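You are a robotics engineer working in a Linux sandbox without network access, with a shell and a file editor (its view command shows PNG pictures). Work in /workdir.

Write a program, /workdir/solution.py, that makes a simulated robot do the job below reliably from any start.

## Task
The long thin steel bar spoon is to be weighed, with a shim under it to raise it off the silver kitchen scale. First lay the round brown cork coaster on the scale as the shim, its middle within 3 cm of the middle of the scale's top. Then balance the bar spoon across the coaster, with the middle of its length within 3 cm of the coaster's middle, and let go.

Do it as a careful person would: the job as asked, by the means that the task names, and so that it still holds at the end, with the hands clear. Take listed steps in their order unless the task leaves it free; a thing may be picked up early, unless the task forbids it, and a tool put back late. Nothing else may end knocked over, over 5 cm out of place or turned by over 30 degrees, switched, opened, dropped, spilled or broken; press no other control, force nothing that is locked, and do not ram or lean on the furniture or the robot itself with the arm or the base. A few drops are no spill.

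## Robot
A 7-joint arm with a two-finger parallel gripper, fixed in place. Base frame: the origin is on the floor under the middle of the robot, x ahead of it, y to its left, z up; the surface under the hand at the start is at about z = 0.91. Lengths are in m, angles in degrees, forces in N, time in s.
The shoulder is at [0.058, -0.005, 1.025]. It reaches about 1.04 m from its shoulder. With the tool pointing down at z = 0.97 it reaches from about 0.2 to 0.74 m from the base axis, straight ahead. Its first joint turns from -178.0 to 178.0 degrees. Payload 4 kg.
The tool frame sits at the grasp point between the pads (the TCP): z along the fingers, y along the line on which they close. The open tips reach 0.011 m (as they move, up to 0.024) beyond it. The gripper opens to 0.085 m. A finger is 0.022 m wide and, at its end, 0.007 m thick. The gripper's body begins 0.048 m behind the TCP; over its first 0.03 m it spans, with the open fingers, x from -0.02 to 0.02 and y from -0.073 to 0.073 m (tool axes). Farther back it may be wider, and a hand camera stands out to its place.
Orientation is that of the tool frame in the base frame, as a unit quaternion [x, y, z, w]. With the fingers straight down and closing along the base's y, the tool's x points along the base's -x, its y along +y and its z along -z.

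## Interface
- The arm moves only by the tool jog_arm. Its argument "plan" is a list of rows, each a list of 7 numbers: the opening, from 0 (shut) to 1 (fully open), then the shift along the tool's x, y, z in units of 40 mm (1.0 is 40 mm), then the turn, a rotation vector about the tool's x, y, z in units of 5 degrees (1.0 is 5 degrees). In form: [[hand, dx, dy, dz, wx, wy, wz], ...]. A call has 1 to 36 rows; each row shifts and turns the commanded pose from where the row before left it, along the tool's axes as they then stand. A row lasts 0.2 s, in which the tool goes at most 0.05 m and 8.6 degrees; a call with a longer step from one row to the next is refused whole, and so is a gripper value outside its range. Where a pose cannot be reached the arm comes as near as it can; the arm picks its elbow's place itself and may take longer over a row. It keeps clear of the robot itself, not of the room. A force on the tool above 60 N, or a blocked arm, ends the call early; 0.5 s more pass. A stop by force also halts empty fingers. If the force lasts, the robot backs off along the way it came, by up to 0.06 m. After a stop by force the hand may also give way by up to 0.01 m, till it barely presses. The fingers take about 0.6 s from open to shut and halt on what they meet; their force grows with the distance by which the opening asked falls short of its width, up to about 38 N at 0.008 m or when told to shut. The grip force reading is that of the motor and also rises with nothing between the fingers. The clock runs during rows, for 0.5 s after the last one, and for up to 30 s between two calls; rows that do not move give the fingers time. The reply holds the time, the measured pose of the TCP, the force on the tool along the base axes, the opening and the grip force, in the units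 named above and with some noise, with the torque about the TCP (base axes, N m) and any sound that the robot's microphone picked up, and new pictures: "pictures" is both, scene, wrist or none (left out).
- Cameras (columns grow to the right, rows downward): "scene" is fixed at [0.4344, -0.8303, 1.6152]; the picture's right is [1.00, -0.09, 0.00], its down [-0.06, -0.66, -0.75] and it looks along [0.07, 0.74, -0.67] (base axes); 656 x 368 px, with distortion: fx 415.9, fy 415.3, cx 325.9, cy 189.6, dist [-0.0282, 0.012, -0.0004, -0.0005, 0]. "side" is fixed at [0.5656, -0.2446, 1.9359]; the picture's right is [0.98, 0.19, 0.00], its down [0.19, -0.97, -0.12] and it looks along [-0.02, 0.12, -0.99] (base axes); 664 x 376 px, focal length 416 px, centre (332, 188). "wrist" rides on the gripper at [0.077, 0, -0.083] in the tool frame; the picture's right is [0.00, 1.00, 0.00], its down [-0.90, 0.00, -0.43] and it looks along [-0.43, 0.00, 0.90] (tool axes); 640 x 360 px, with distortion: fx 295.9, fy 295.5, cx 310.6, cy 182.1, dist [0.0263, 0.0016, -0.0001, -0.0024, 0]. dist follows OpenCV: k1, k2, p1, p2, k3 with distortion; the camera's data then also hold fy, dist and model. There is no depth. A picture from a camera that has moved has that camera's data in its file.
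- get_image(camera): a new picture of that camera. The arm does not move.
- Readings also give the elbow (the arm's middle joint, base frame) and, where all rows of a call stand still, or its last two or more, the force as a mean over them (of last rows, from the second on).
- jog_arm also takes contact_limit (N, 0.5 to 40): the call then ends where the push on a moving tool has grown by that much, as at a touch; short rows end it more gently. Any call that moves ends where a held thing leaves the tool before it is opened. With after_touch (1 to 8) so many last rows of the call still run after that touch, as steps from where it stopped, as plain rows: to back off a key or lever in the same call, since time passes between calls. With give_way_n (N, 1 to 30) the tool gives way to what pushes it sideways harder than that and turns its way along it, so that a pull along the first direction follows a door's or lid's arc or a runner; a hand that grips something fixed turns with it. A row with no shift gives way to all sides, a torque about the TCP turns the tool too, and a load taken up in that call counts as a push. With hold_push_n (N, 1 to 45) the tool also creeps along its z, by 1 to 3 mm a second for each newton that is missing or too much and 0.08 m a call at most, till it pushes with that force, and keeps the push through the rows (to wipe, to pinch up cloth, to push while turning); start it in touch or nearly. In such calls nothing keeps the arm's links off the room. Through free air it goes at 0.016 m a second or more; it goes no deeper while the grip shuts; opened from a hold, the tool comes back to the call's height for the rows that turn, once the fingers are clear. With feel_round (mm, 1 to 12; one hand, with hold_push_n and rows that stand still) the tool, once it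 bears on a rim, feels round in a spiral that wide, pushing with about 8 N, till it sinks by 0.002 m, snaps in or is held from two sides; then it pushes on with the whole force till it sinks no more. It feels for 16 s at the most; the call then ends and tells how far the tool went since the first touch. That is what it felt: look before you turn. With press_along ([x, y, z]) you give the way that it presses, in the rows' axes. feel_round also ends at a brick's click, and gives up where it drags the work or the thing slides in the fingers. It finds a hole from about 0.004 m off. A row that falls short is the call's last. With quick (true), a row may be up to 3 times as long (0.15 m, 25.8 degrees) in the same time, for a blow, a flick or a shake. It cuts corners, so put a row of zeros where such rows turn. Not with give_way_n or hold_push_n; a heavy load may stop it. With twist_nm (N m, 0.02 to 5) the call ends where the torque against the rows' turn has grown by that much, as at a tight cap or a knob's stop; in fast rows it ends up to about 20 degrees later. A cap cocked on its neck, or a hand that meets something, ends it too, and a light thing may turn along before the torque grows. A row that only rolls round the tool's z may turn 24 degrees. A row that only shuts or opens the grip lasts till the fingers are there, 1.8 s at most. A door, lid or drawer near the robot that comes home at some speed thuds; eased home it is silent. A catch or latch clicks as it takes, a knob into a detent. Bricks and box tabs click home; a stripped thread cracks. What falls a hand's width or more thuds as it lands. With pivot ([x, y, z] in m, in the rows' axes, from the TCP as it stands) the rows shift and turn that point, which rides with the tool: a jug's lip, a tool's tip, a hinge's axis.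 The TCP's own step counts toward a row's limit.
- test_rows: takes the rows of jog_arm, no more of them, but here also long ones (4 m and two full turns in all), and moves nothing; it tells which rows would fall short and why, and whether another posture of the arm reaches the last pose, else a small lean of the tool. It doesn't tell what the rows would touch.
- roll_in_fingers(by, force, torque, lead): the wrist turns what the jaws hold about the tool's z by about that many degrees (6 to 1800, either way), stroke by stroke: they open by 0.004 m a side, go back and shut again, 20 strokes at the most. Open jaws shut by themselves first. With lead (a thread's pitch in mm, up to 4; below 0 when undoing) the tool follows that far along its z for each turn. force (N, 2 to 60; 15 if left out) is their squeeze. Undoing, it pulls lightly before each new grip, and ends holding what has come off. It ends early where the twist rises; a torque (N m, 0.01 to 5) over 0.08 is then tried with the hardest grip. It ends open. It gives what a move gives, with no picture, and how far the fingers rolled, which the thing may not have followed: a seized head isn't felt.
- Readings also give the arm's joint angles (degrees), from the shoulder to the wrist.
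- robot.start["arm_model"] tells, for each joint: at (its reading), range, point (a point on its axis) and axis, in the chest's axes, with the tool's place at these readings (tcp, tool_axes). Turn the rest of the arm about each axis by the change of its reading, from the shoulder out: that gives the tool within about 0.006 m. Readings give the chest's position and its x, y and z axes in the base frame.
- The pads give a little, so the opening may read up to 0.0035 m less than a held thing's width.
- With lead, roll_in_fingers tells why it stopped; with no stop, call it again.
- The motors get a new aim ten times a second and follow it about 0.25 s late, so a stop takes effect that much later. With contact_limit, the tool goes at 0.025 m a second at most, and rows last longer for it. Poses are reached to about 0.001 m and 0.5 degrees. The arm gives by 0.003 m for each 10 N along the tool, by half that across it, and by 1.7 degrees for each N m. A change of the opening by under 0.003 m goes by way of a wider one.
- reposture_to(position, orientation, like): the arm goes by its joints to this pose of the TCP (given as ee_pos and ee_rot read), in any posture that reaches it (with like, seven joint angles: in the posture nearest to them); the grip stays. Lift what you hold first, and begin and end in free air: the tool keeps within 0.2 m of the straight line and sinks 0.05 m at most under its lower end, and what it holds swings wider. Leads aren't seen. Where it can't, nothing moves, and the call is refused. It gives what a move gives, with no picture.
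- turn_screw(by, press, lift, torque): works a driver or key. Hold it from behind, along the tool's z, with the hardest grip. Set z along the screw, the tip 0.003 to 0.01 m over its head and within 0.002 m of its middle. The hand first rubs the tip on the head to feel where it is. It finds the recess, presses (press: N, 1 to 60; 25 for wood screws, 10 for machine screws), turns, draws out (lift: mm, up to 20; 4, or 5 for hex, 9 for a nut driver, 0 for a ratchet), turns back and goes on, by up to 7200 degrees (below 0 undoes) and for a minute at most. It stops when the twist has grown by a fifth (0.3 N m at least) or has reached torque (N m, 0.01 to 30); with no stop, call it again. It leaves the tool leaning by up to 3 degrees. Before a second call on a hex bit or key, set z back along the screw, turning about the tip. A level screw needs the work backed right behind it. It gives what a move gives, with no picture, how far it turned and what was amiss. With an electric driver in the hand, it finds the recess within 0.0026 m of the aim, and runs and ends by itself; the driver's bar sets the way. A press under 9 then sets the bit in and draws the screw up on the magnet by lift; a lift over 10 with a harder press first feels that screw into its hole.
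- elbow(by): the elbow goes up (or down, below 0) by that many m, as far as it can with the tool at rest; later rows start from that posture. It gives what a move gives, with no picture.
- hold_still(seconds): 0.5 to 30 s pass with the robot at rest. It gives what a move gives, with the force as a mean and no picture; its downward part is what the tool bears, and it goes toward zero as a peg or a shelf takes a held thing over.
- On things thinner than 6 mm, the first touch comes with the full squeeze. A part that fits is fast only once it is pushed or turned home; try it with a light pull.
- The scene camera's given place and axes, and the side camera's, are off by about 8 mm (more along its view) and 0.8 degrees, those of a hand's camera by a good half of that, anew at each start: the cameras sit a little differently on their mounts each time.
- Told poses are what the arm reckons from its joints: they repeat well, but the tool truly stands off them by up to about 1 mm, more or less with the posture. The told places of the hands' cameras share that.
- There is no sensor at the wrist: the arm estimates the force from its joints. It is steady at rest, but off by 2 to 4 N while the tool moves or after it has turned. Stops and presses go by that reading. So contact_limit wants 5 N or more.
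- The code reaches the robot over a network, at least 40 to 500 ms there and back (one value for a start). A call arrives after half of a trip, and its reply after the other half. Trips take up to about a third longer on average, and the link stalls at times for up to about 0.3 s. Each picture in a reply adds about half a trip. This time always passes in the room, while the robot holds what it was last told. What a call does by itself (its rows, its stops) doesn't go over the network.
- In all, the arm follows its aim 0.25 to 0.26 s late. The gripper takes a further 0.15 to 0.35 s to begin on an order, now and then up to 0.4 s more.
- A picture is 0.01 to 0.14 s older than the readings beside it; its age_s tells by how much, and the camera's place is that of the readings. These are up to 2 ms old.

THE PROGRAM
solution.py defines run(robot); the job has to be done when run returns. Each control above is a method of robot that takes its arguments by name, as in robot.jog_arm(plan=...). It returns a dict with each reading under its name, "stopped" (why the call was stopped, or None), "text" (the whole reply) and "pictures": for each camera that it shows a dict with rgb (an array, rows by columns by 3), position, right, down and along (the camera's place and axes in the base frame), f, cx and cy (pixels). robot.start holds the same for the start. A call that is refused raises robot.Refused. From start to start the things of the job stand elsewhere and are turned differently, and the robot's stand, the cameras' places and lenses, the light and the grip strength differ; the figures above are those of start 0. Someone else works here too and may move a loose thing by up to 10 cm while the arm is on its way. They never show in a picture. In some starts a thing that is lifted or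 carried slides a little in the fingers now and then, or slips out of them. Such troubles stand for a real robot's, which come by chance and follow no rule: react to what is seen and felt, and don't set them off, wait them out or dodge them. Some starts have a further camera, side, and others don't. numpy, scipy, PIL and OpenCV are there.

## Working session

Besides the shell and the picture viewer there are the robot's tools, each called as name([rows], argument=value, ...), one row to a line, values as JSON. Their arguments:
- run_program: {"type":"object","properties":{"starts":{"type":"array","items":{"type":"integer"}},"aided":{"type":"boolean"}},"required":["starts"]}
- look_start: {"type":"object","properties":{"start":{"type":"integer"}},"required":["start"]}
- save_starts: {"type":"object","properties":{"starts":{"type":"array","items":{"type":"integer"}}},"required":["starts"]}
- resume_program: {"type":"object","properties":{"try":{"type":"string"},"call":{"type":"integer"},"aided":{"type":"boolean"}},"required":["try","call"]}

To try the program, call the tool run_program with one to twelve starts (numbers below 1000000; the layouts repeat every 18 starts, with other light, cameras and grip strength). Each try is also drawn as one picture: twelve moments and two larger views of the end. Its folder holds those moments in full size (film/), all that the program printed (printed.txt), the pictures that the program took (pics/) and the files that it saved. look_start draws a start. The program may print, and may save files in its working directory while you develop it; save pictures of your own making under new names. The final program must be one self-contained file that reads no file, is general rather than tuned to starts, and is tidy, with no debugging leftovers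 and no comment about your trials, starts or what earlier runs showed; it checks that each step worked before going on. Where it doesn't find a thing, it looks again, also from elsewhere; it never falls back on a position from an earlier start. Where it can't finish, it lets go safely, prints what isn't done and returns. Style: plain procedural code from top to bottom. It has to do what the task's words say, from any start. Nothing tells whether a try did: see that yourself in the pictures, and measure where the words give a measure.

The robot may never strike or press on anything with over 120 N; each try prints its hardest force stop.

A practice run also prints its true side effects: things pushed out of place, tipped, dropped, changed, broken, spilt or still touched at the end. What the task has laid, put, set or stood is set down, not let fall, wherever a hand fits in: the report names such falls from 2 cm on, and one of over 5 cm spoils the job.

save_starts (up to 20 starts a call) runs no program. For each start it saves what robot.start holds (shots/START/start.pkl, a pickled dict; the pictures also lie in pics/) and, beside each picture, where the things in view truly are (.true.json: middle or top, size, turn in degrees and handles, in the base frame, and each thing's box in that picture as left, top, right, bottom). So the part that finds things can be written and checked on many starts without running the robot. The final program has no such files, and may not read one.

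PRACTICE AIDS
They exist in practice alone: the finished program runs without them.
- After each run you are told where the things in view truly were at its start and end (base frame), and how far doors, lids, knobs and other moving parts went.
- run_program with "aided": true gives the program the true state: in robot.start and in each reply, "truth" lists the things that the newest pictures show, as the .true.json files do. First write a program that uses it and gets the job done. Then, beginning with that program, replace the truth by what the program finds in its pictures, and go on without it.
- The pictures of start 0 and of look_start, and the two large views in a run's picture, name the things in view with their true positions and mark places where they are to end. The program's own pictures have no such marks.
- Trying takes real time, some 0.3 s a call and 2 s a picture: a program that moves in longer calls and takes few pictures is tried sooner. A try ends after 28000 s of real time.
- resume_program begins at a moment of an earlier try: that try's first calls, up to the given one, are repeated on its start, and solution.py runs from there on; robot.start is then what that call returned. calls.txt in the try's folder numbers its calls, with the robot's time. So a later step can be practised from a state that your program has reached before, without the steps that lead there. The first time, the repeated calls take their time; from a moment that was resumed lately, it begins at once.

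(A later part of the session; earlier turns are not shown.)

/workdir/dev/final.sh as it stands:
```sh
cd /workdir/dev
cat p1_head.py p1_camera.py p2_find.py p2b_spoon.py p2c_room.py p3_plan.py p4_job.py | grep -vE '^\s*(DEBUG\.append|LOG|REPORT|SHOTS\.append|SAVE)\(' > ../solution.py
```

```bash
cd /workdir; cut -c1-230 runs/030_start121/log.txt
```

```text
[8] t=198.6 edge [ 0.3794 -0.0005] err None (1 0.87)
[8] t=198.6 scale [ 0.482  -0.3054 26.7996] err [1.  0.6] (0.59 [ 0.482  -0.3054 26.7996] 0.6 1 0.99)
[8] t=198.6 coaster [ 0.4822 -0.3054] err [0.2 1.6] (0.86 [ 0.4822 -0.3054] 0.934 1 0.2 1 0.96)
[8] t=198.6 spoon None err None (0.07 [  0.543  -0.226 180.542] 0.929) (0.476 -0.227 0.93) 93
posts ([ 0.7704 -0.055 ] [ 0.8394 -0.325 ])
[9] t=231.6 coaster [ 0.4828 -0.3067] err [0.8 0.3] (0.93 [ 0.4828 -0.3067] 0.934 1 0.05 1 0.96)
[9] t=231.6 scale [ 0.4822 -0.3061 26.7271] err [ 1.2 -0.1] (0.59 [ 0.4822 -0.3061 26.7271] 0.6 0.89 0.99)
[10] t=237.2 spoon None err None (0.13 [  0.477  -0.228 176.521] 0.929) (0.476 -0.227 0.93) 93
[11] t=245.6 spoon None err None (0.1 [  0.592  -0.431 288.521] 0.937) (0.476 -0.227 0.93) 93
[12] t=253.8 spoon None err None (0.06 [ 0.433 -0.227  1.146] 0.921) (0.476 -0.227 0.93) 93
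[15] t=267.4 spoon [ 0.469  -0.2267  0.8334  0.931 ] err [-7.   0.3] (0.57 [ 0.469 -0.227  0.833] 0.929)
grasp 0.8334 6 0
stopped stopped in row 6: the force on the tool changed by as much as was asked; the commanded pose now lies on the row's line, as far along as the tool got [ 0.4657 -0.2275  0.9537] 0.0192
carry [ 0.5136 -0.0548  0.981 ] 1.747e-16 0
stopped stopped in row 12: the force on the tool changed by as much as was asked; the commanded pose now lies on the row's line, as far along as the tool got [0.5611 0.1192 0.9449] 0.0036
release 0.0036 [-0.0004  0.0012  0.0104]
[16] t=300.9 coaster [ 0.4826 -0.3069] err [0.6 0.1] (0.93 [ 0.4826 -0.3069] 0.934 1 0.04 1 0.95)
[16] t=300.9 scale [ 0.4818 -0.3062 26.7254] err [ 0.8 -0.2] (0.68 [ 0.4818 -0.3062 26.7254] 0.68 0.88 1)
[17] t=309.9 spoon [  0.5576   0.1287 179.7964   0.913 ] err [-13.4  -1.3] (0.15 [  0.558   0.129 179.796] 0.913)
grasp -0.2036 6 0
stopped stopped in row 6: the force on the tool changed by as much as was asked; the commanded pose now lies on the row's line, as far along as the tool got [0.5549 0.1277 0.9362] 0.0201
carry [ 0.4594 -0.3     0.981 ] -0.345 5
stopped stopped in row 8: the held thing left the tool; the commanded pose is now the measured one [ 0.5251 -0.0119  0.9819] 0
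TROUBLE a move was stopped: stopped in row 8: the held thing left the tool; the commanded pose is now the measured one
[26] t=358.3 edge [ 0.3793 -0.    ] err None (1 0.89)
[26] t=358.3 scale [ 0.4818 -0.3051 26.8442] err [0.8 0.9] (0.69 [ 0.4818 -0.3051 26.8442] 0.69 1 1)
[26] t=358.3 coaster [ 0.4819 -0.3058] err [-0.1  1.2] (0.89 [ 0.4819 -0.3058] 0.934 1 0.23 1 1)
[26] t=358.3 spoon [0.563 0.083 0.    0.913] err [2. 1.] (0.56 [0.563 0.083 0.   ] 0.913)
posts ([ 0.7703 -0.055 ] [ 0.8143 -0.315 ])
[27] t=386.2 coaster [ 0.4828 -0.3067] err [0.8 0.3] (0.93 [ 0.4828 -0.3067] 0.934 1 0.06 1 0.96)
[27] t=386.2 scale [ 0.482  -0.306  26.6714] err [1. 0.] (0.69 [ 0.482  -0.306  26.6714] 0.69 0.88 1)
[28] t=395.6 spoon [0.563 0.083 0.    0.913] err [2. 1.] (0.3 [0.563 0.083 0.   ] 0.913)
grasp 0 6 0
stopped stopped in row 6: the force on the tool changed by as much as was asked; the commanded pose now lies on the row's line, as far along as the tool got [0.5607 0.0829 0.9363] 0.0195
carry [ 0.4593 -0.3     0.981 ] 5 5
[29] t=413.1 coaster [ 0.482  -0.3071] err [ 0.  -0.1] (0.88 [ 0.482  -0.3071] 0.934 1 0.1 0.63 0.93)
stopped stopped in row 8: the force on the tool changed by as much as was asked; the commanded pose now lies on the row's line, as far along as the tool got [ 0.4794 -0.3065  0.9602] 0.0039
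release 0.0039 [-0.0009  0.0004  0.0017]
[30] t=425.1 coaster [ 0.4824 -0.3053] err [ 0.4 -0.3] (0.92 [ 0.4824 -0.3053] 0.934 1 0.09 1 0.96)
[30] t=425.1 scale [ 0.4817 -0.3061 26.6461] err [ 0.7 -0.1] (0.6 [ 0.4817 -0.3061 26.6461] 0.6 0.89 1)
[30] t=425.1 spoon [ 0.4798 -0.3056  5.4745  0.937 ] err [ 0.8 -0.6] (0.16 [ 0.48  -0.306  5.474] 0.937)
```

View /workdir/runs/030_start121/film.png

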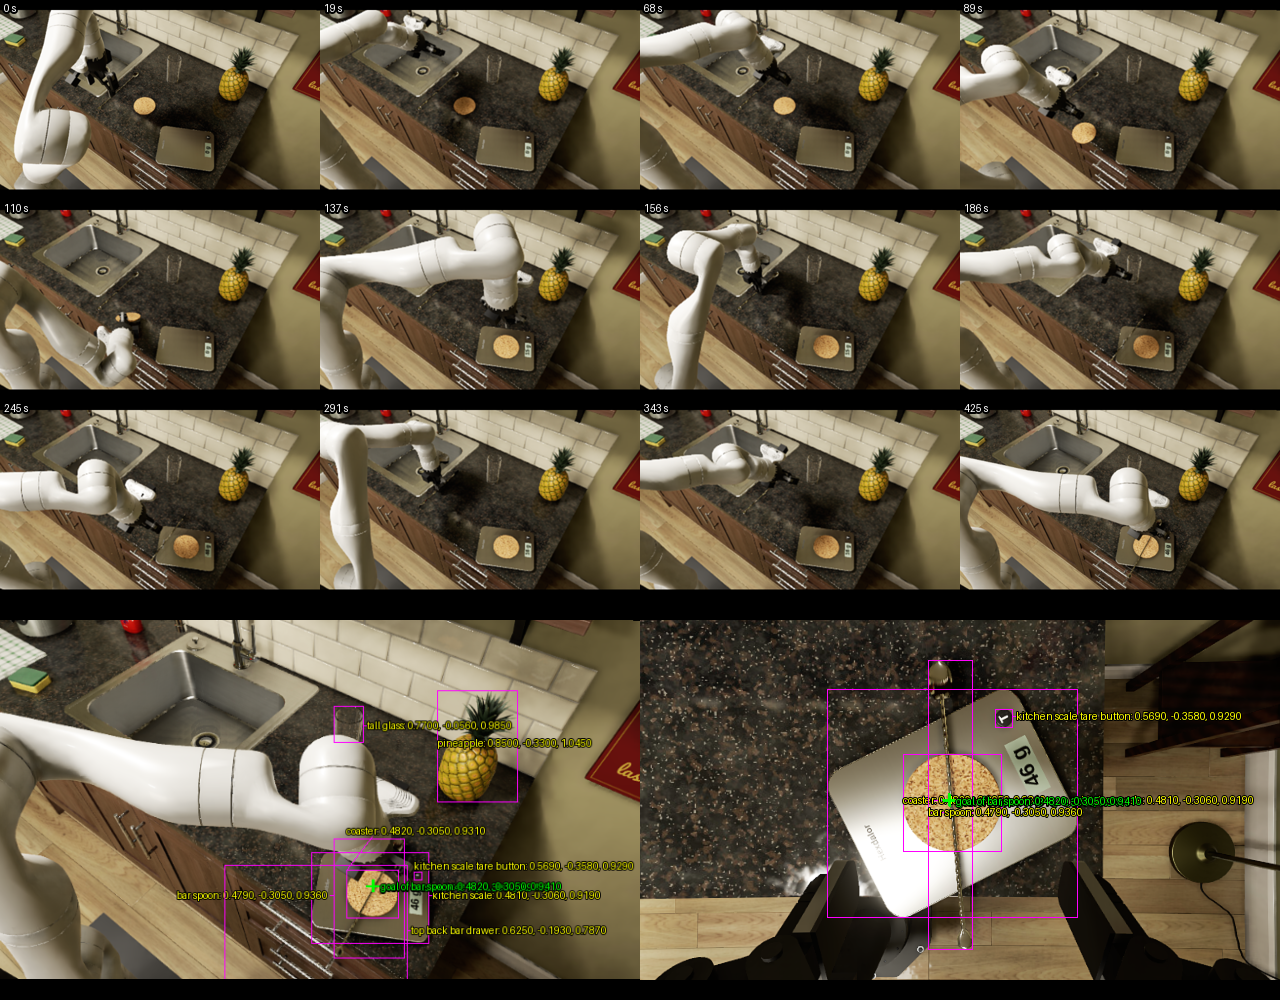

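```bash
cd /workdir/dev; sh final.sh; cp ../solution.py final_b.py; cd ..; wc -l solution.py; grep -nE 'DEBUG|LOG|REPORT|SHOTS|SAVE|truth|open\(|pickle' solution.py; awk 'length>120{print FILENAME": "FNR}' solution.py; python -m pyflakes solution.py 2>&1 | head; python - <<'E'
import ast,re
src=open('/workdir/solution.py').read()
t=ast.parse(src)
names=[n.name for n in t.body if isinstance(n,(ast.FunctionDef,ast.ClassDef))]
for n in t.body:
    if isinstance(n,ast.Assign):
        for tt in n.targets:
            names+= [e.id for e in (tt.elts if isinstance(tt,ast.Tuple) else [tt])]
for n in names:
    if len(re.findall(r'\b'+n+r'\b',src))<2: print('unused',n)
E
grep -n '#' solution.py
```

```text
1229 solution.py
python3.13: No module named pyflakes
unused run
15:# The room and the things in it (m).
28:# The robot.
35:# How the job is done.
75:# ---------------------------------------------------------------- the hand camera
197:# ---------------------------------------------------------------- finding the coaster and the scale
366:# ---------------------------------------------------------------- finding the spoon
538:# ---------------------------------------------------------------- finding the counter's edge and what is in the way
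626:# ---------------------------------------------------------------- poses, and room for them
859:# ---------------------------------------------------------------- moving the arm
1010:# ---------------------------------------------------------------- the job
```

run_program(starts=[126,127,128,129,130,131,132,133,134])

```text
start 126: the program ran to its end; ended at 170 s after 65 calls; force stops 0; side effects: none; picture: runs/031_start126/film.png
truly, at the start (base frame, m): coaster middle [0.481, -0.051, 0.913], turned -88.0 degrees; kitchen scale middle [0.555, -0.36, 0.919], turned 102.0 degrees; bar spoon middle [0.73, 0.097, 0.914], turned 0.0 degrees; kitchen scale tare button middle [0.628, -0.289, 0.929], slid to -0.0 (shut 0.0, open 0.002)
truly, at the end (base frame, m): coaster middle [0.553, -0.36, 0.931], turned -112.0 degrees; kitchen scale middle [0.555, -0.36, 0.919], turned 101.0 degrees; bar spoon middle [0.553, -0.357, 0.936], turned -55.0 degrees; kitchen scale tare button middle [0.628, -0.289, 0.929], slid to -0.0 (shut 0.0, open 0.002); pineapple middle [0.85, -0.33, 1.045], turned -90.0 degrees
truly, parts that move: kitchen scale tare button slides from 0 (shut) to 2 (open) mm: -0 at the start, -0 to -0 on the way, -0 at the end; tap spout turns from 0 (shut) to 60 (open) degrees: 0 at the start, 0 to 0 on the way, 0 at the end; tap lever turns from 0 (shut) to 40 (open) degrees: 0 at the start, 0 to 0 on the way, 0 at the end
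Done: the coaster lies on the middle of the scale, with the spoon balanced across it.

start 127: the program ran to its end; ended at 158 s after 65 calls; force stops 0; side effects: none; picture: runs/031_start127/film.png
truly, at the start (base frame, m): coaster middle [0.506, -0.03, 0.913], turned 177.0 degrees; kitchen scale middle [0.657, -0.305, 0.919], turned -86.0 degrees; bar spoon middle [0.734, 0.074, 0.914], turned 0.0 degrees; tall glass middle [0.767, -0.04, 0.985], turned -90.0 degrees
truly, at the end (base frame, m): coaster middle [0.655, -0.304, 0.931], turned 146.0 degrees; kitchen scale middle [0.657, -0.305, 0.919], turned -86.0 degrees; bar spoon middle [0.652, -0.302, 0.936], turned -60.0 degrees; kitchen scale tare button middle [0.575, -0.366, 0.929], slid to -0.0 (shut 0.0, open 0.002); pineapple middle [0.9, -0.28, 1.045], turned -90.0 degrees; tall glass middle [0.767, -0.04, 0.985], turned -90.0 degrees
truly, parts that move: kitchen scale tare button slides from 0 (shut) to 2 (open) mm: -0 at the start, -0 to -0 on the way, -0 at the end; top back bar drawer slides from 0 (shut) to 475 (open) mm: 0 at the start, 0 to 0 on the way, 0 at the end; tap lever turns from 0 (shut) to 40 (open) degrees: 0 at the start, 0 to 0 on the way, 0 at the end
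Done: the coaster lies on the middle of the scale, with the spoon balanced across it.

start 128: the program ran to its end; ended at 282 s after 126 calls; force stops 0; side effects: none; picture: runs/031_start128/film.png
truly, at the start (base frame, m): coaster middle [0.626, -0.099, 0.913], turned 76.0 degrees; kitchen scale middle [0.545, -0.301, 0.919], turned -65.0 degrees; bar spoon middle [0.494, 0.092, 0.914], turned 0.0 degrees; tall glass middle [0.77, -0.005, 0.985], turned -90.0 degrees
truly, at the end (base frame, m): coaster middle [0.544, -0.303, 0.931], turned 77.0 degrees; kitchen scale middle [0.545, -0.301, 0.919], turned -65.0 degrees; bar spoon middle [0.545, -0.305, 0.936], turned -40.0 degrees; kitchen scale tare button middle [0.491, -0.388, 0.929], slid to -0.0 (shut 0.0, open 0.002); pineapple middle [0.85, -0.33, 1.045], turned -90.0 degrees; top back bar drawer middle [0.625, -0.193, 0.787], slid to 0.0 (shut 0.0, open 0.475); tall glass middle [0.77, -0.005, 0.985], turned -90.0 degrees
truly, parts that move: kitchen scale tare button slides from 0 (shut) to 2 (open) mm: -0 at the start, -0 to -0 on the way, -0 at the end; tap spout turns from 0 (shut) to 60 (open) degrees: 0 at the start, 0 to 0 on the way, 0 at the end; top back bar drawer slides from 0 (shut) to 475 (open) mm: 0 at the start, 0 to 0 on the way, 0 at the end; second back bar drawer slides from 0 (shut) to 475 (open) mm: 0 at the start, 0 to 0 on the way, 0 at the end; third back bar drawer slides from 0 (shut) to 475 (open) mm: 0 at the start, 0 to 0 on the way, 0 at the end
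Done: the coaster lies on the middle of the scale, with the spoon balanced across it.

start 129: the program ran to its end; ended at 265 s after 97 calls; force stops 0; side effects: none; picture: runs/031_start129/film.png
truly, at the start (base frame, m): coaster middle [0.657, -0.016, 0.913], turned -72.0 degrees; kitchen scale middle [0.592, -0.338, 0.919], turned 61.0 degrees; bar spoon middle [0.789, 0.075, 0.914], turned 0.0 degrees
truly, at the end (base frame, m): coaster middle [0.603, -0.334, 0.931], turned -101.0 degrees; kitchen scale middle [0.592, -0.338, 0.919], turned 61.0 degrees; bar spoon middle [0.607, -0.333, 0.936], turned 40.0 degrees; kitchen scale tare button middle [0.694, -0.332, 0.929], slid to -0.0 (shut 0.0, open 0.002); tall glass middle [0.82, -0.149, 0.985], turned -90.0 degrees; pineapple middle [0.9, -0.33, 1.045], turned -90.0 degrees
truly, parts that move: kitchen scale tare button slides from 0 (shut) to 2 (open) mm: -0 at the start, -0 to -0 on the way, -0 at the end; top back bar drawer slides from 0 (shut) to 475 (open) mm: 0 at the start, 0 to 0 on the way, 0 at the end; tap lever turns from 0 (shut) to 40 (open) degrees: 0 at the start, 0 to 0 on the way, 0 at the end
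A step did not work: a move was stopped: stopped in row 20: the held thing left the tool; the commanded pose is now the measured one
Done: the coaster lies on the middle of the scale, with the spoon balanced across it.

start 130: the program ran to its end; ended at 209 s after 69 calls; force stops 0; side effects: none; picture: runs/031_start130/film.png
truly, at the start (base frame, m): coaster middle [0.499, -0.136, 0.913], turned -156.0 degrees; kitchen scale middle [0.467, -0.377, 0.919], turned -95.0 degrees; bar spoon middle [0.533, 0.085, 0.914], turned 0.0 degrees; kitchen scale tare button middle [0.376, -0.424, 0.929], slid to -0.0 (shut 0.0, open 0.002)
truly, at the end (base frame, m): coaster middle [0.465, -0.379, 0.931], turned -178.0 degrees; kitchen scale middle [0.467, -0.377, 0.919], turned -95.0 degrees; bar spoon middle [0.463, -0.379, 0.936], turned 59.0 degrees; kitchen scale tare button middle [0.376, -0.424, 0.929], slid to -0.0 (shut 0.0, open 0.002); tall glass middle [0.692, -0.14, 0.985], turned -90.0 degrees; pineapple middle [0.85, -0.38, 1.045], turned -90.0 degrees
truly, parts that move: kitchen scale tare button slides from 0 (shut) to 2 (open) mm: -0 at the start, -0 to -0 on the way, -0 at the end; tap spout turns from 0 (shut) to 60 (open) degrees: 0 at the start, 0 to 0 on the way, 0 at the end; tap lever turns from 0 (shut) to 40 (open) degrees: 0 at the start, 0 to 0 on the way, 0 at the end
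Done: the coaster lies on the middle of the scale, with the spoon balanced across it.

start 131: the program ran to its end; ended at 243 s after 93 calls; force stops 0; side effects: none; picture: runs/031_start131/film.png
truly, at the start (base frame, m): coaster middle [0.649, -0.13, 0.913], turned 167.0 degrees; kitchen scale middle [0.574, -0.314, 0.919], turned 92.0 degrees; bar spoon middle [0.695, 0.031, 0.914], turned 0.0 degrees; kitchen scale tare button middle [0.658, -0.257, 0.929], slid to -0.0 (shut 0.0, open 0.002); tall glass middle [0.82, -0.181, 0.985], turned -90.0 degrees; top back bar drawer middle [0.675, -0.243, 0.787], slid to 0.0 (shut 0.0, open 0.475)
truly, at the end (base frame, m): coaster middle [0.574, -0.314, 0.931], turned 143.0 degrees; kitchen scale middle [0.574, -0.314, 0.919], turned 92.0 degrees; bar spoon middle [0.575, -0.316, 0.936], turned 70.0 degrees; kitchen scale tare button middle [0.658, -0.257, 0.929], slid to -0.0 (shut 0.0, open 0.002); tall glass middle [0.82, -0.181, 0.985], turned -90.0 degrees; pineapple middle [0.9, -0.38, 1.045], turned -90.0 degrees
truly, parts that move: kitchen scale tare button slides from 0 (shut) to 2 (open) mm: -0 at the start, -0 to -0 on the way, -0 at the end; top back bar drawer slides from 0 (shut) to 475 (open) mm: 0 at the start, 0 to 0 on the way, 0 at the end
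Done: the coaster lies on the middle of the scale, with the spoon balanced across it.

start 132: the program ran to its end; ended at 453 s after 175 calls; force stops 0; side effects: none; picture: runs/031_start132/film.png
truly, at the start (base frame, m): coaster middle [0.404, -0.098, 0.913], turned 119.0 degrees; kitchen scale middle [0.485, -0.356, 0.919], turned 17.0 degrees; bar spoon middle [0.743, 0.033, 0.914], turned 0.0 degrees
truly, at the end (base frame, m): coaster middle [0.485, -0.356, 0.931], turned 100.0 degrees; kitchen scale middle [0.485, -0.356, 0.919], turned 17.0 degrees; bar spoon middle [0.483, -0.356, 0.936], turned 0.0 degrees; kitchen scale tare button middle [0.563, -0.422, 0.929], slid to -0.0 (shut 0.0, open 0.002); pineapple middle [0.8, -0.33, 1.045], turned -90.0 degrees; top back bar drawer middle [0.575, -0.193, 0.787], slid to 0.0 (shut 0.0, open 0.475)
truly, parts that move: kitchen scale tare button slides from 0 (shut) to 2 (open) mm: -0 at the start, -0 to -0 on the way, -0 at the end; top back bar drawer slides from 0 (shut) to 475 (open) mm: 0 at the start, 0 to 0 on the way, 0 at the end; tap spout turns from 0 (shut) to 60 (open) degrees: 0 at the start, 0 to 0 on the way, 0 at the end; tap lever turns from 0 (shut) to 40 (open) degrees: 0 at the start, 0 to 0 on the way, 0 at the end
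A step did not work: a move was stopped: stopped in row 11: the held thing left the tool; the commanded pose is now the measured one
A step did not work: a move was stopped: stopped in row 18: the held thing left the tool; the commanded pose is now the measured one
A step did not work: a move was stopped: stopped in row 1: the held thing left the tool; the commanded pose is now the measured one
Done: the coaster lies on the middle of the scale, with the spoon balanced across it.

start 133: the program ran to its end; ended at 217 s after 88 calls; force stops 0; side effects: none; picture: runs/031_start133/film.png
truly, at the start (base frame, m): coaster middle [0.619, -0.246, 0.913], turned -1.0 degrees; kitchen scale middle [0.455, -0.347, 0.919], turned 9.0 degrees; bar spoon middle [0.511, -0.095, 0.914], turned 0.0 degrees
truly, at the end (base frame, m): coaster middle [0.453, -0.347, 0.931], turned -26.0 degrees; kitchen scale middle [0.455, -0.347, 0.919], turned 9.0 degrees; bar spoon middle [0.453, -0.346, 0.936], turned 0.0 degrees; kitchen scale tare button middle [0.523, -0.423, 0.929], slid to -0.0 (shut 0.0, open 0.002); tall glass middle [0.77, -0.223, 0.985], turned -90.0 degrees; top back bar drawer middle [0.625, -0.193, 0.787], slid to 0.0 (shut 0.0, open 0.475)
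truly, parts that move: kitchen scale tare button slides from 0 (shut) to 2 (open) mm: -0 at the start, -0 to -0 on the way, -0 at the end; tap spout turns from 0 (shut) to 60 (open) degrees: 0 at the start, 0 to 0 on the way, 0 at the end; top back bar drawer slides from 0 (shut) to 475 (open) mm: 0 at the start, 0 to 0 on the way, 0 at the end; second back bar drawer slides from 0 (shut) to 475 (open) mm: 0 at the start, 0 to 0 on the way, 0 at the end; third back bar drawer slides from 0 (shut) to 475 (open) mm: 0 at the start, 0 to 0 on the way, 0 at the end
Done: the coaster lies on the middle of the scale, with the spoon balanced across it.

start 134: the program ran to its end; ended at 198 s after 65 calls; force stops 0; side effects: none; picture: runs/031_start134/film.png
truly, at the start (base frame, m): coaster middle [0.553, -0.134, 0.913], turned -159.0 degrees; kitchen scale middle [0.608, -0.332, 0.919], turned -98.0 degrees; bar spoon middle [0.763, -0.036, 0.914], turned 0.0 degrees
truly, at the end (base frame, m): coaster middle [0.607, -0.332, 0.931], turned 164.0 degrees; kitchen scale middle [0.608, -0.332, 0.919], turned -98.0 degrees; bar spoon middle [0.606, -0.332, 0.936], turned -75.0 degrees; kitchen scale tare button middle [0.515, -0.374, 0.929], slid to -0.0 (shut 0.0, open 0.002); tall glass middle [0.77, -0.178, 0.985], turned -90.0 degrees; pineapple middle [0.85, -0.33, 1.045], turned -90.0 degrees; top back bar drawer middle [0.625, -0.193, 0.787], slid to 0.0 (shut 0.0, open 0.475)
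truly, parts that move: kitchen scale tare button slides from 0 (shut) to 2 (open) mm: -0 at the start, -0 to -0 on the way, -0 at the end; tap spout turns from 0 (shut) to 60 (open) degrees: 0 at the start, 0 to 0 on the way, 0 at the end; top back bar drawer slides from 0 (shut) to 475 (open) mm: 0 at the start, 0 to 0 on the way, 0 at the end; second back bar drawer slides from 0 (shut) to 475 (open) mm: 0 at the start, 0 to 0 on the way, 0 at the end; third back bar drawer slides from 0 (shut) to 475 (open) mm: 0 at the start, 0 to 0 on the way, 0 at the end; tap lever turns from 0 (shut) to 40 (open) degrees: 0 at the start, 0 to 0 on the way, 0 at the end
Done: the coaster lies on the middle of the scale, with the spoon balanced across it.
```

View /workdir/runs/031_start132/film.png

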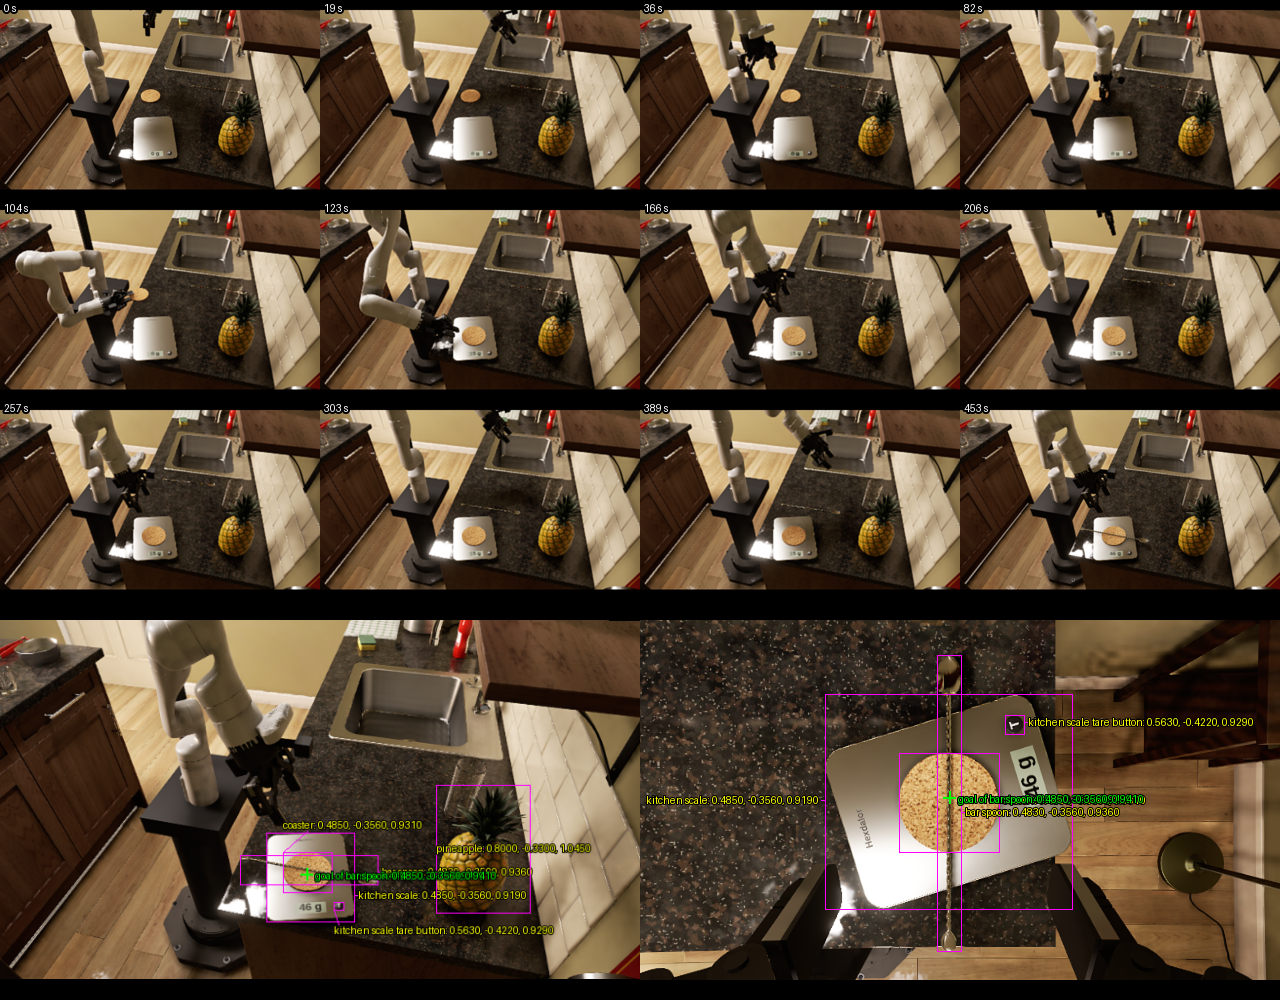

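View /workdir/runs/031_start129/film.png

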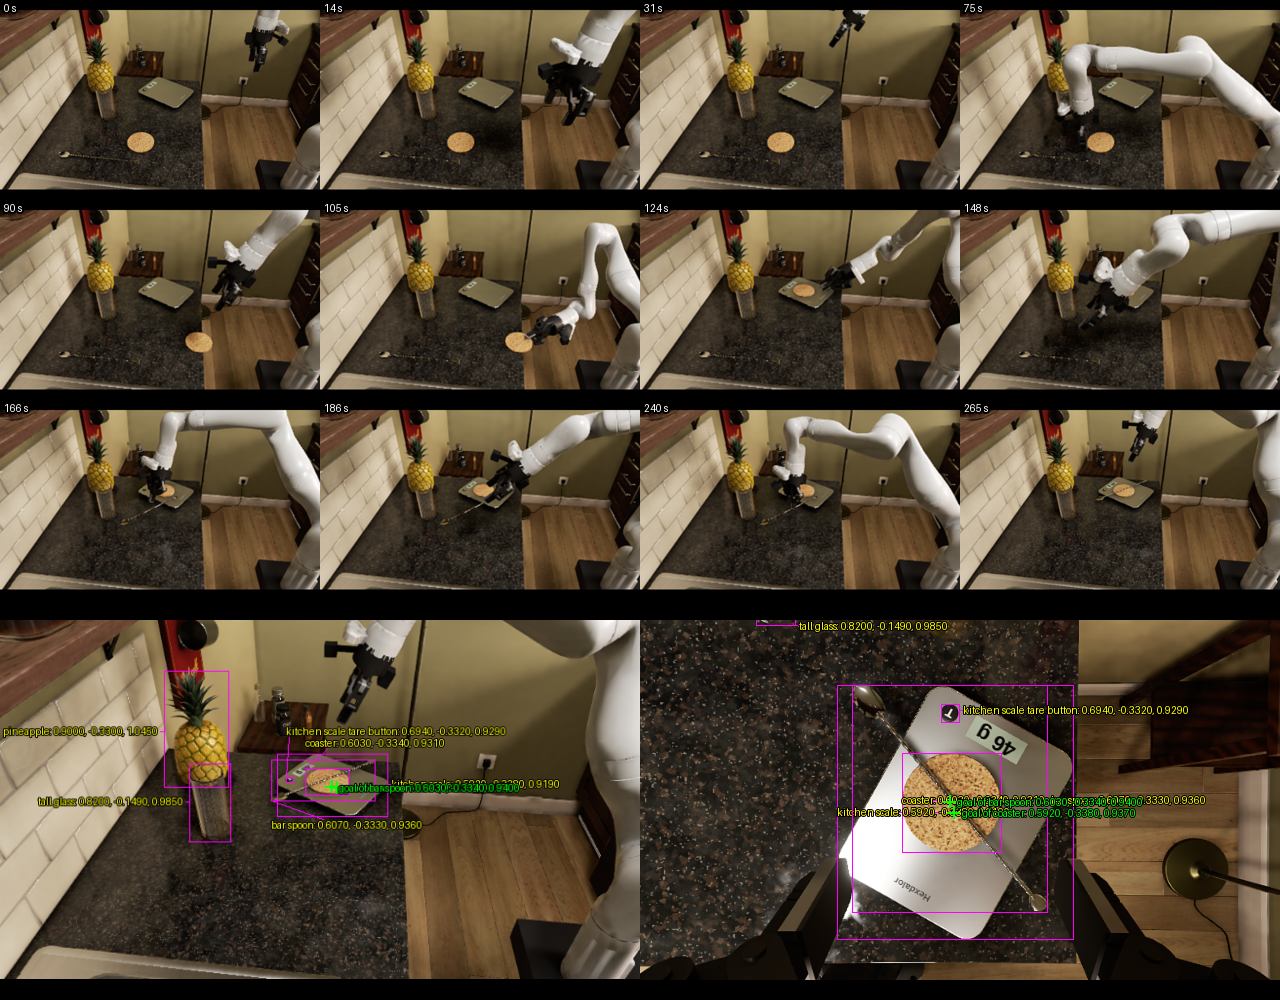

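```bash
cd /workdir; ls runs/031_start132; cat runs/031_start132/calls.txt | tr '\n' ';' | sed 's/ s jog_arm//g' | cut -c1-3000; echo; cat runs/031_start128/calls.txt | tr '\n' ';' | sed 's/ s jog_arm//g' | cut -c1-3000
```

```text
calls.txt
film
film.png
pics
printed.txt
solution.py
1 7.2 s reposture_to;2 8.3;3 9.4;4 11.8;5 12.9;6 14.8;7 15.9;8 17.7;9 18.9;10 21.3;11 22.4;12 24.1;13 25.1;14 28.1;15 30.0;16 32.5;17 34.4;18 36.3;19 37.3;20 69.7;21 70.8;22 73.5;23 76.0;24 77.7;25 78.8;26 81.8;27 82.9;28 84.5;29 86.4;30 88.1;31 89.2;32 97.5 s reposture_to;33 99.8;34 103.8;35 105.3;36 106.8;37 109.8;38 113.0;39 114.0;40 115.7;41 117.2;42 119.7;43 122.8;44 124.3;45 126.2;46 137.2 s reposture_to;47 138.7;48 139.8;49 146.7;50 147.7;51 150.0;52 152.6;53 154.7;54 155.8;55 157.4;56 158.8;57 160.4;58 162.5;59 165.6;60 166.7;61 173.1;62 174.2;63 183.0;64 185.5;65 187.7;66 188.8;67 190.2;68 192.2;69 195.2;70 196.4;71 197.9;72 200.9 s reposture_to;73 202.8;74 203.9;75 206.3;76 207.4;77 209.4;78 210.5;79 212.5;80 213.5;81 216.2;82 217.3;83 219.0;84 220.1;85 222.5;86 223.6;87 225.4;88 226.5;89 228.4;90 229.6;91 257.5;92 258.5;93 266.3;94 268.2;95 270.0;96 272.5;97 274.6;98 275.7;99 277.1;100 279.2;101 283.6;102 285.1;103 286.4;104 288.1;105 289.4;106 291.7 s reposture_to;107 292.9;108 294.0;109 296.3;110 297.3;111 299.3;112 300.4;113 302.2;114 303.3;115 305.8;116 306.9;117 308.5;118 309.6;119 312.0;120 313.2;121 314.9;122 316.2;123 318.1;124 319.2;125 348.0;126 349.1;127 355.0;128 356.8;129 358.7;130 361.1;131 363.3;132 364.3;133 365.8;134 367.9;135 369.0;136 370.3;137 371.8;138 373.9 s reposture_to;139 375.9;140 377.0;141 379.4;142 380.5;143 382.5;144 383.6;145 385.4;146 386.4;147 389.1;148 390.2;149 392.1;150 393.1;151 396.1;152 398.1;153 400.4;154 402.3;155 404.2;156 405.3;157 417.9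;158 419.1;159 424.0;160 425.1;161 427.4;162 429.9;163 432.0;164 433.1;165 434.8;166 436.9;167 440.1;168 441.1;169 444.3;170 445.4;171 447.2;172 448.8;173 450.5;174 451.9;175 453.1;

1 7.0 s reposture_to;2 7.8;3 8.7;4 10.6;5 11.4;6 13.0;7 13.8;8 15.3;9 16.2;10 18.3;11 19.1;12 20.5;13 21.3;14 23.3;15 24.1;16 25.4;17 26.3;18 28.0;19 29.0;20 62.1;21 63.7;22 68.6;23 69.5;24 75.0;25 77.5;26 79.3;27 81.3;28 83.0;29 84.4;30 85.2;31 90.2;32 91.1;33 96.5;34 99.7;35 101.1;36 102.0;37 109.2;38 110.3;39 111.1;40 112.2;41 113.4;42 114.5;43 116.1;44 117.1;45 118.6;46 119.7;47 120.5;48 126.1;49 127.9;50 128.7;51 133.2;52 134.3;53 136.5;54 137.5;55 139.0;56 140.2;57 141.0;58 143.7;59 144.7;60 145.6;61 146.6;62 147.9;63 148.9;64 150.6;65 151.7;66 154.1;67 155.2;68 156.1;69 162.2;70 164.0;71 164.8;72 169.4;73 170.4;74 172.8;75 173.8;76 175.3;77 176.4;78 177.2;79 178.8;80 179.8;81 180.7;82 181.8;83 183.0;84 184.3;85 186.0;86 187.1;87 188.5;88 189.6;89 190.4;90 196.4;91 198.2;92 199.1;93 211.2 s reposture_to;94 213.2;95 216.8;96 218.1;97 219.3;98 222.0;99 224.4;100 225.3;101 226.7;102 227.9;103 230.4;104 233.1;105 234.4;106 236.0;107 247.0 s reposture_to;108 248.7;109 249.6;110 255.0;111 255.9;112 257.9;113 260.1;114 262.1;115 262.9;116 264.6;117 266.3;118 271.0;119 271.9;120 274.9;121 275.7;122 276.8;123 278.0;124 279.5;125 281.3;126 282.2;
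```

run_program(starts=[135,136,137,138,139,140,141,142,143])

```text
start 135: the program ran to its end; ended at 721 s after 338 calls; force stops 0; side effects: none; picture: runs/032_start135/film.png
truly, at the start (base frame, m): coaster middle [0.85, 0.068, 0.913], turned -180.0 degrees; kitchen scale middle [0.55, -0.374, 0.919], turned -46.0 degrees; bar spoon middle [0.715, -0.033, 0.914], turned 0.0 degrees
truly, at the end (base frame, m): coaster middle [0.551, -0.372, 0.931], turned 163.0 degrees; kitchen scale middle [0.55, -0.374, 0.919], turned -46.0 degrees; bar spoon middle [0.55, -0.373, 0.936], turned -25.0 degrees; kitchen scale tare button middle [0.527, -0.473, 0.929], slid to -0.0 (shut 0.0, open 0.002); pineapple middle [0.85, -0.33, 1.045], turned -90.0 degrees; top back bar drawer middle [0.625, -0.193, 0.787], slid to 0.0 (shut 0.0, open 0.475); tall glass middle [0.81, -0.09, 0.985], turned -90.0 degrees
truly, parts that move: tap spout turns from 0 (shut) to 60 (open) degrees: 0 at the start, 0 to 0 on the way, 0 at the end; top back bar drawer slides from 0 (shut) to 475 (open) mm: 0 at the start, 0 to 0 on the way, 0 at the end; kitchen scale tare button slides from 0 (shut) to 2 (open) mm: -0 at the start, -0 to -0 on the way, -0 at the end; tap lever turns from 0 (shut) to 40 (open) degrees: 0 at the start, 0 to 0 on the way, 0 at the end; second back bar drawer slides from 0 (shut) to 475 (open) mm: 0 at the start, 0 to 0 on the way, 0 at the end; third back bar drawer slides from 0 (shut) to 475 (open) mm: 0 at the start, 0 to 0 on the way, 0 at the end
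A step did not work: a move was stopped: stopped in row 9: the held thing left the tool; the commanded pose is now the measured one
A step did not work: a move was stopped: stopped in row 9: the held thing left the tool; the commanded pose is now the measured one
A step did not work: a move was stopped: stopped in row 11: the held thing left the tool; the commanded pose is now the measured one
A step did not work: a move was stopped: stopped in row 11: the held thing left the tool; the commanded pose is now the measured one
A step did not work: a move was stopped: stopped in row 1: the held thing left the tool; the commanded pose is now the measured one
A step did not work: a move was stopped: stopped in row 1: the held thing left the tool; the commanded pose is now the measured one
Done: the coaster lies on the middle of the scale, with the spoon balanced across it.

start 136: the program ran to its end; ended at 188 s after 69 calls; force stops 0; side effects: none; picture: runs/032_start136/film.png
truly, at the start (base frame, m): coaster middle [0.579, -0.033, 0.913], turned -117.0 degrees; kitchen scale middle [0.55, -0.276, 0.919], turned -157.0 degrees; bar spoon middle [0.645, 0.065, 0.914], turned 0.0 degrees; kitchen scale tare button middle [0.465, -0.219, 0.929], slid to -0.0 (shut 0.0, open 0.002); tall glass middle [0.731, -0.09, 0.985], turned -90.0 degrees
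truly, at the end (base frame, m): coaster middle [0.549, -0.276, 0.931], turned -130.0 degrees; kitchen scale middle [0.55, -0.276, 0.919], turned -157.0 degrees; bar spoon middle [0.549, -0.274, 0.936], turned 0.0 degrees; kitchen scale tare button middle [0.465, -0.219, 0.929], slid to -0.0 (shut 0.0, open 0.002); tall glass middle [0.731, -0.09, 0.985], turned -90.0 degrees; pineapple middle [0.85, -0.33, 1.045], turned -90.0 degrees
truly, parts that move: kitchen scale tare button slides from 0 (shut) to 2 (open) mm: -0 at the start, -0 to -0 on the way, -0 at the end; tap spout turns from 0 (shut) to 60 (open) degrees: 0 at the start, 0 to 0 on the way, 0 at the end
Done: the coaster lies on the middle of the scale, with the spoon balanced across it.

start 137: the program ran to its end; ended at 187 s after 74 calls; force stops 0; side effects: none; picture: runs/032_start137/film.png
truly, at the start (base frame, m): coaster middle [0.484, -0.058, 0.913], turned -18.0 degrees; kitchen scale middle [0.476, -0.342, 0.919], turned 49.0 degrees; bar spoon middle [0.602, 0.096, 0.914], turned 0.0 degrees; tall glass middle [0.679, -0.09, 0.985], turned -90.0 degrees
truly, at the end (base frame, m): coaster middle [0.476, -0.342, 0.931], turned -40.0 degrees; kitchen scale middle [0.476, -0.342, 0.919], turned 49.0 degrees; bar spoon middle [0.475, -0.341, 0.936], turned 25.0 degrees; kitchen scale tare button middle [0.577, -0.357, 0.929], slid to -0.0 (shut 0.0, open 0.002); tall glass middle [0.679, -0.09, 0.985], turned -90.0 degrees; top back bar drawer middle [0.625, -0.193, 0.787], slid to 0.0 (shut 0.0, open 0.475); pineapple middle [0.85, -0.33, 1.045], turned -90.0 degrees
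truly, parts that move: kitchen scale tare button slides from 0 (shut) to 2 (open) mm: -0 at the start, -0 to -0 on the way, -0 at the end; tap spout turns from 0 (shut) to 60 (open) degrees: 0 at the start, 0 to 0 on the way, 0 at the end; top back bar drawer slides from 0 (shut) to 475 (open) mm: 0 at the start, 0 to 0 on the way, 0 at the end; second back bar drawer slides from 0 (shut) to 475 (open) mm: 0 at the start, 0 to 0 on the way, 0 at the end; tap lever turns from 0 (shut) to 40 (open) degrees: 0 at the start, 0 to 0 on the way, 0 at the end
Done: the coaster lies on the middle of the scale, with the spoon balanced across it.

start 138: the program ran to its end; ended at 219 s after 98 calls; force stops 0; side effects: none; picture: runs/032_start138/film.png
truly, at the start (base frame, m): coaster middle [0.382, -0.032, 0.913], turned 59.0 degrees; kitchen scale middle [0.535, -0.292, 0.919], turned 136.0 degrees; bar spoon middle [0.52, 0.152, 0.914], turned 0.0 degrees; tall glass middle [0.686, -0.04, 0.985], turned -90.0 degrees
truly, at the end (base frame, m): coaster middle [0.534, -0.292, 0.931], turned 41.0 degrees; kitchen scale middle [0.535, -0.292, 0.919], turned 136.0 degrees; bar spoon middle [0.53, -0.291, 0.936], turned -20.0 degrees; kitchen scale tare button middle [0.555, -0.192, 0.929], slid to -0.0 (shut 0.0, open 0.002); pineapple middle [0.8, -0.28, 1.045], turned -90.0 degrees; tall glass middle [0.686, -0.04, 0.985], turned -90.0 degrees; top back bar drawer middle [0.575, -0.142, 0.787], slid to 0.0 (shut 0.0, open 0.475)
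truly, parts that move: kitchen scale tare button slides from 0 (shut) to 2 (open) mm: -0 at the start, -0 to -0 on the way, -0 at the end; top back bar drawer slides from 0 (shut) to 475 (open) mm: 0 at the start, 0 to 0 on the way, 0 at the end; tap spout turns from 0 (shut) to 60 (open) degrees: 0 at the start, 0 to 0 on the way, 0 at the end; second back bar drawer slides from 0 (shut) to 475 (open) mm: 0 at the start, 0 to 0 on the way, 0 at the end; tap lever turns from 0 (shut) to 40 (open) degrees: 0 at the start, 0 to 0 on the way, 0 at the end
A step did not work: a move was stopped: stopped in row 1: the held thing left the tool; the commanded pose is now the measured one
Done: the coaster lies on the middle of the scale, with the spoon balanced across it.

start 139: the program ran to its end; ended at 164 s after 65 calls; force stops 0; side effects: none; picture: runs/032_start139/film.png
truly, at the start (base frame, m): coaster middle [0.557, -0.042, 0.913], turned -68.0 degrees; kitchen scale middle [0.481, -0.306, 0.919], turned 27.0 degrees; bar spoon middle [0.564, 0.117, 0.914], turned 0.0 degrees
truly, at the end (base frame, m): coaster middle [0.488, -0.299, 0.931], turned -72.0 degrees; kitchen scale middle [0.481, -0.306, 0.919], turned 27.0 degrees; bar spoon middle [0.486, -0.297, 0.936], turned 5.0 degrees; kitchen scale tare button middle [0.569, -0.358, 0.929], slid to -0.0 (shut 0.0, open 0.002); top back bar drawer middle [0.625, -0.193, 0.787], slid to 0.0 (shut 0.0, open 0.475); pineapple middle [0.85, -0.33, 1.045], turned -90.0 degrees; tall glass middle [0.77, -0.056, 0.985], turned -90.0 degrees
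truly, parts that move: kitchen scale tare button slides from 0 (shut) to 2 (open) mm: -0 at the start, -0 to -0 on the way, -0 at the end; tap spout turns from 0 (shut) to 60 (open) degrees: 0 at the start, 0 to 0 on the way, 0 at the end; top back bar drawer slides from 0 (shut) to 475 (open) mm: 0 at the start, 0 to 0 on the way, 0 at the end; second back bar drawer slides from 0 (shut) to 475 (open) mm: 0 at the start, 0 to 0 on the way, 0 at the end; tap lever turns from 0 (shut) to 40 (open) degrees: 0 at the start, 0 to 0 on the way, 0 at the end
Done: the coaster lies on the middle of the scale, with the spoon balanced across it.

start 140: the program ran to its end; ended at 251 s after 121 calls; force stops 0; side effects: none; picture: runs/032_start140/film.png
truly, at the start (base frame, m): coaster middle [0.763, -0.122, 0.913], turned 159.0 degrees; kitchen scale middle [0.424, -0.423, 0.919], turned 103.0 degrees; bar spoon middle [0.648, 0.043, 0.914], turned 0.0 degrees; kitchen scale tare button middle [0.495, -0.35, 0.929], slid to -0.0 (shut 0.0, open 0.002); tall glass middle [0.72, -0.265, 0.985], turned -90.0 degrees; top back bar drawer middle [0.575, -0.242, 0.787], slid to 0.0 (shut 0.0, open 0.475)
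truly, at the end (base frame, m): coaster middle [0.424, -0.424, 0.931], turned 119.0 degrees; kitchen scale middle [0.424, -0.423, 0.919], turned 103.0 degrees; bar spoon middle [0.424, -0.423, 0.936], turned -55.0 degrees; kitchen scale tare button middle [0.495, -0.35, 0.929], slid to -0.0 (shut 0.0, open 0.002); tall glass middle [0.72, -0.265, 0.985], turned -90.0 degrees; top back bar drawer middle [0.575, -0.242, 0.787], slid to 0.0 (shut 0.0, open 0.475); pineapple middle [0.8, -0.38, 1.045], turned -90.0 degrees
truly, parts that move: kitchen scale tare button slides from 0 (shut) to 2 (open) mm: -0 at the start, -0 to -0 on the way, -0 at the end; top back bar drawer slides from 0 (shut) to 475 (open) mm: 0 at the start, 0 to 0 on the way, 0 at the end; tap spout turns from 0 (shut) to 60 (open) degrees: 0 at the start, 0 to 0 on the way, 0 at the end; tap lever turns from 0 (shut) to 40 (open) degrees: 0 at the start, 0 to 0 on the way, 0 at the end; second back bar drawer slides from 0 (shut) to 475 (open) mm: 0 at the start, 0 to 0 on the way, 0 at the end; third back bar drawer slides from 0 (shut) to 475 (open) mm: 0 at the start, 0 to 0 on the way, 0 at the end
Done: the coaster lies on the middle of the scale, with the spoon balanced across it.

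start 141: the program ran to its end; ended at 188 s after 77 calls; force stops 0; side effects: none; picture: runs/032_start141/film.png
truly, at the start (base frame, m): coaster middle [0.497, 0.094, 0.913], turned 98.0 degrees; kitchen scale middle [0.632, -0.119, 0.919], turned 114.0 degrees; bar spoon middle [0.684, 0.186, 0.914], turned 0.0 degrees; kitchen scale tare button middle [0.687, -0.033, 0.929], slid to -0.0 (shut 0.0, open 0.002)
truly, at the end (base frame, m): coaster middle [0.635, -0.117, 0.931], turned 90.0 degrees; kitchen scale middle [0.632, -0.119, 0.919], turned 114.0 degrees; bar spoon middle [0.631, -0.116, 0.936], turned -41.0 degrees; kitchen scale tare button middle [0.687, -0.033, 0.929], slid to -0.0 (shut 0.0, open 0.002); tall glass middle [0.82, 0.0, 0.985], turned -90.0 degrees; top back bar drawer middle [0.675, -0.143, 0.787], slid to 0.0 (shut 0.0, open 0.475); pineapple middle [0.9, -0.28, 1.045], turned -90.0 degrees
truly, parts that move: kitchen scale tare button slides from 0 (shut) to 2 (open) mm: -0 at the start, -0 to -0 on the way, -0 at the end; top back bar drawer slides from 0 (shut) to 475 (open) mm: 0 at the start, 0 to 0 on the way, 0 at the end; second back bar drawer slides from 0 (shut) to 475 (open) mm: 0 at the start, 0 to 0 on the way, 0 at the end; tap spout turns from 0 (shut) to 60 (open) degrees: 0 at the start, 0 to 0 on the way, 0 at the end; tap lever turns from 0 (shut) to 40 (open) degrees: 0 at the start, 0 to 0 on the way, 0 at the end
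Done: the coaster lies on the middle of the scale, with the spoon balanced across it.

start 142: the program ran to its end; ended at 182 s after 69 calls; force stops 0; side effects: none; picture: runs/032_start142/film.png
truly, at the start (base frame, m): coaster middle [0.479, -0.037, 0.913], turned 29.0 degrees; kitchen scale middle [0.479, -0.256, 0.919], turned 16.0 degrees; bar spoon middle [0.481, 0.107, 0.914], turned 0.0 degrees; tall glass middle [0.72, -0.051, 0.985], turned -90.0 degrees
truly, at the end (base frame, m): coaster middle [0.488, -0.248, 0.931], turned 26.0 degrees; kitchen scale middle [0.479, -0.256, 0.919], turned 16.0 degrees; bar spoon middle [0.487, -0.245, 0.936], turned 0.0 degrees; kitchen scale tare button middle [0.556, -0.323, 0.929], slid to -0.0 (shut 0.0, open 0.002); top back bar drawer middle [0.575, -0.193, 0.787], slid to 0.0 (shut 0.0, open 0.475); tall glass middle [0.72, -0.051, 0.985], turned -90.0 degrees; pineapple middle [0.8, -0.33, 1.045], turned -90.0 degrees
truly, parts that move: kitchen scale tare button slides from 0 (shut) to 2 (open) mm: -0 at the start, -0 to -0 on the way, -0 at the end; top back bar drawer slides from 0 (shut) to 475 (open) mm: 0 at the start, 0 to 0 on the way, 0 at the end; tap spout turns from 0 (shut) to 60 (open) degrees: 0 at the start, 0 to 0 on the way, 0 at the end; tap lever turns from 0 (shut) to 40 (open) degrees: 0 at the start, 0 to 0 on the way, 0 at the end; second back bar drawer slides from 0 (shut) to 475 (open) mm: 0 at the start, 0 to 0 on the way, 0 at the end
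Done: the coaster lies on the middle of the scale, with the spoon balanced across it.

start 143: the program ran to its end; ended at 260 s after 112 calls; force stops 0; side effects: none; picture: runs/032_start143/film.png
truly, at the start (base frame, m): coaster middle [0.754, -0.176, 0.913], turned -138.0 degrees; kitchen scale middle [0.52, -0.326, 0.919], turned -15.0 degrees; bar spoon middle [0.743, 0.088, 0.914], turned 0.0 degrees
truly, at the end (base frame, m): coaster middle [0.52, -0.326, 0.931], turned -156.0 degrees; kitchen scale middle [0.52, -0.326, 0.919], turned -15.0 degrees; bar spoon middle [0.513, -0.324, 0.936], turned -1.0 degrees; kitchen scale tare button middle [0.551, -0.423, 0.929], slid to -0.0 (shut 0.0, open 0.002); pineapple middle [0.9, -0.33, 1.045], turned -90.0 degrees
truly, parts that move: kitchen scale tare button slides from 0 (shut) to 2 (open) mm: -0 at the start, -0 to -0 on the way, -0 at the end; top back bar drawer slides from 0 (shut) to 475 (open) mm: 0 at the start, 0 to 0 on the way, 0 at the end; second back bar drawer slides from 0 (shut) to 475 (open) mm: 0 at the start, 0 to 0 on the way, 0 at the end
A step did not work: the fingers met no floor beside the spoon
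Done: the coaster lies on the middle of the scale, with the spoon balanced across it.
```

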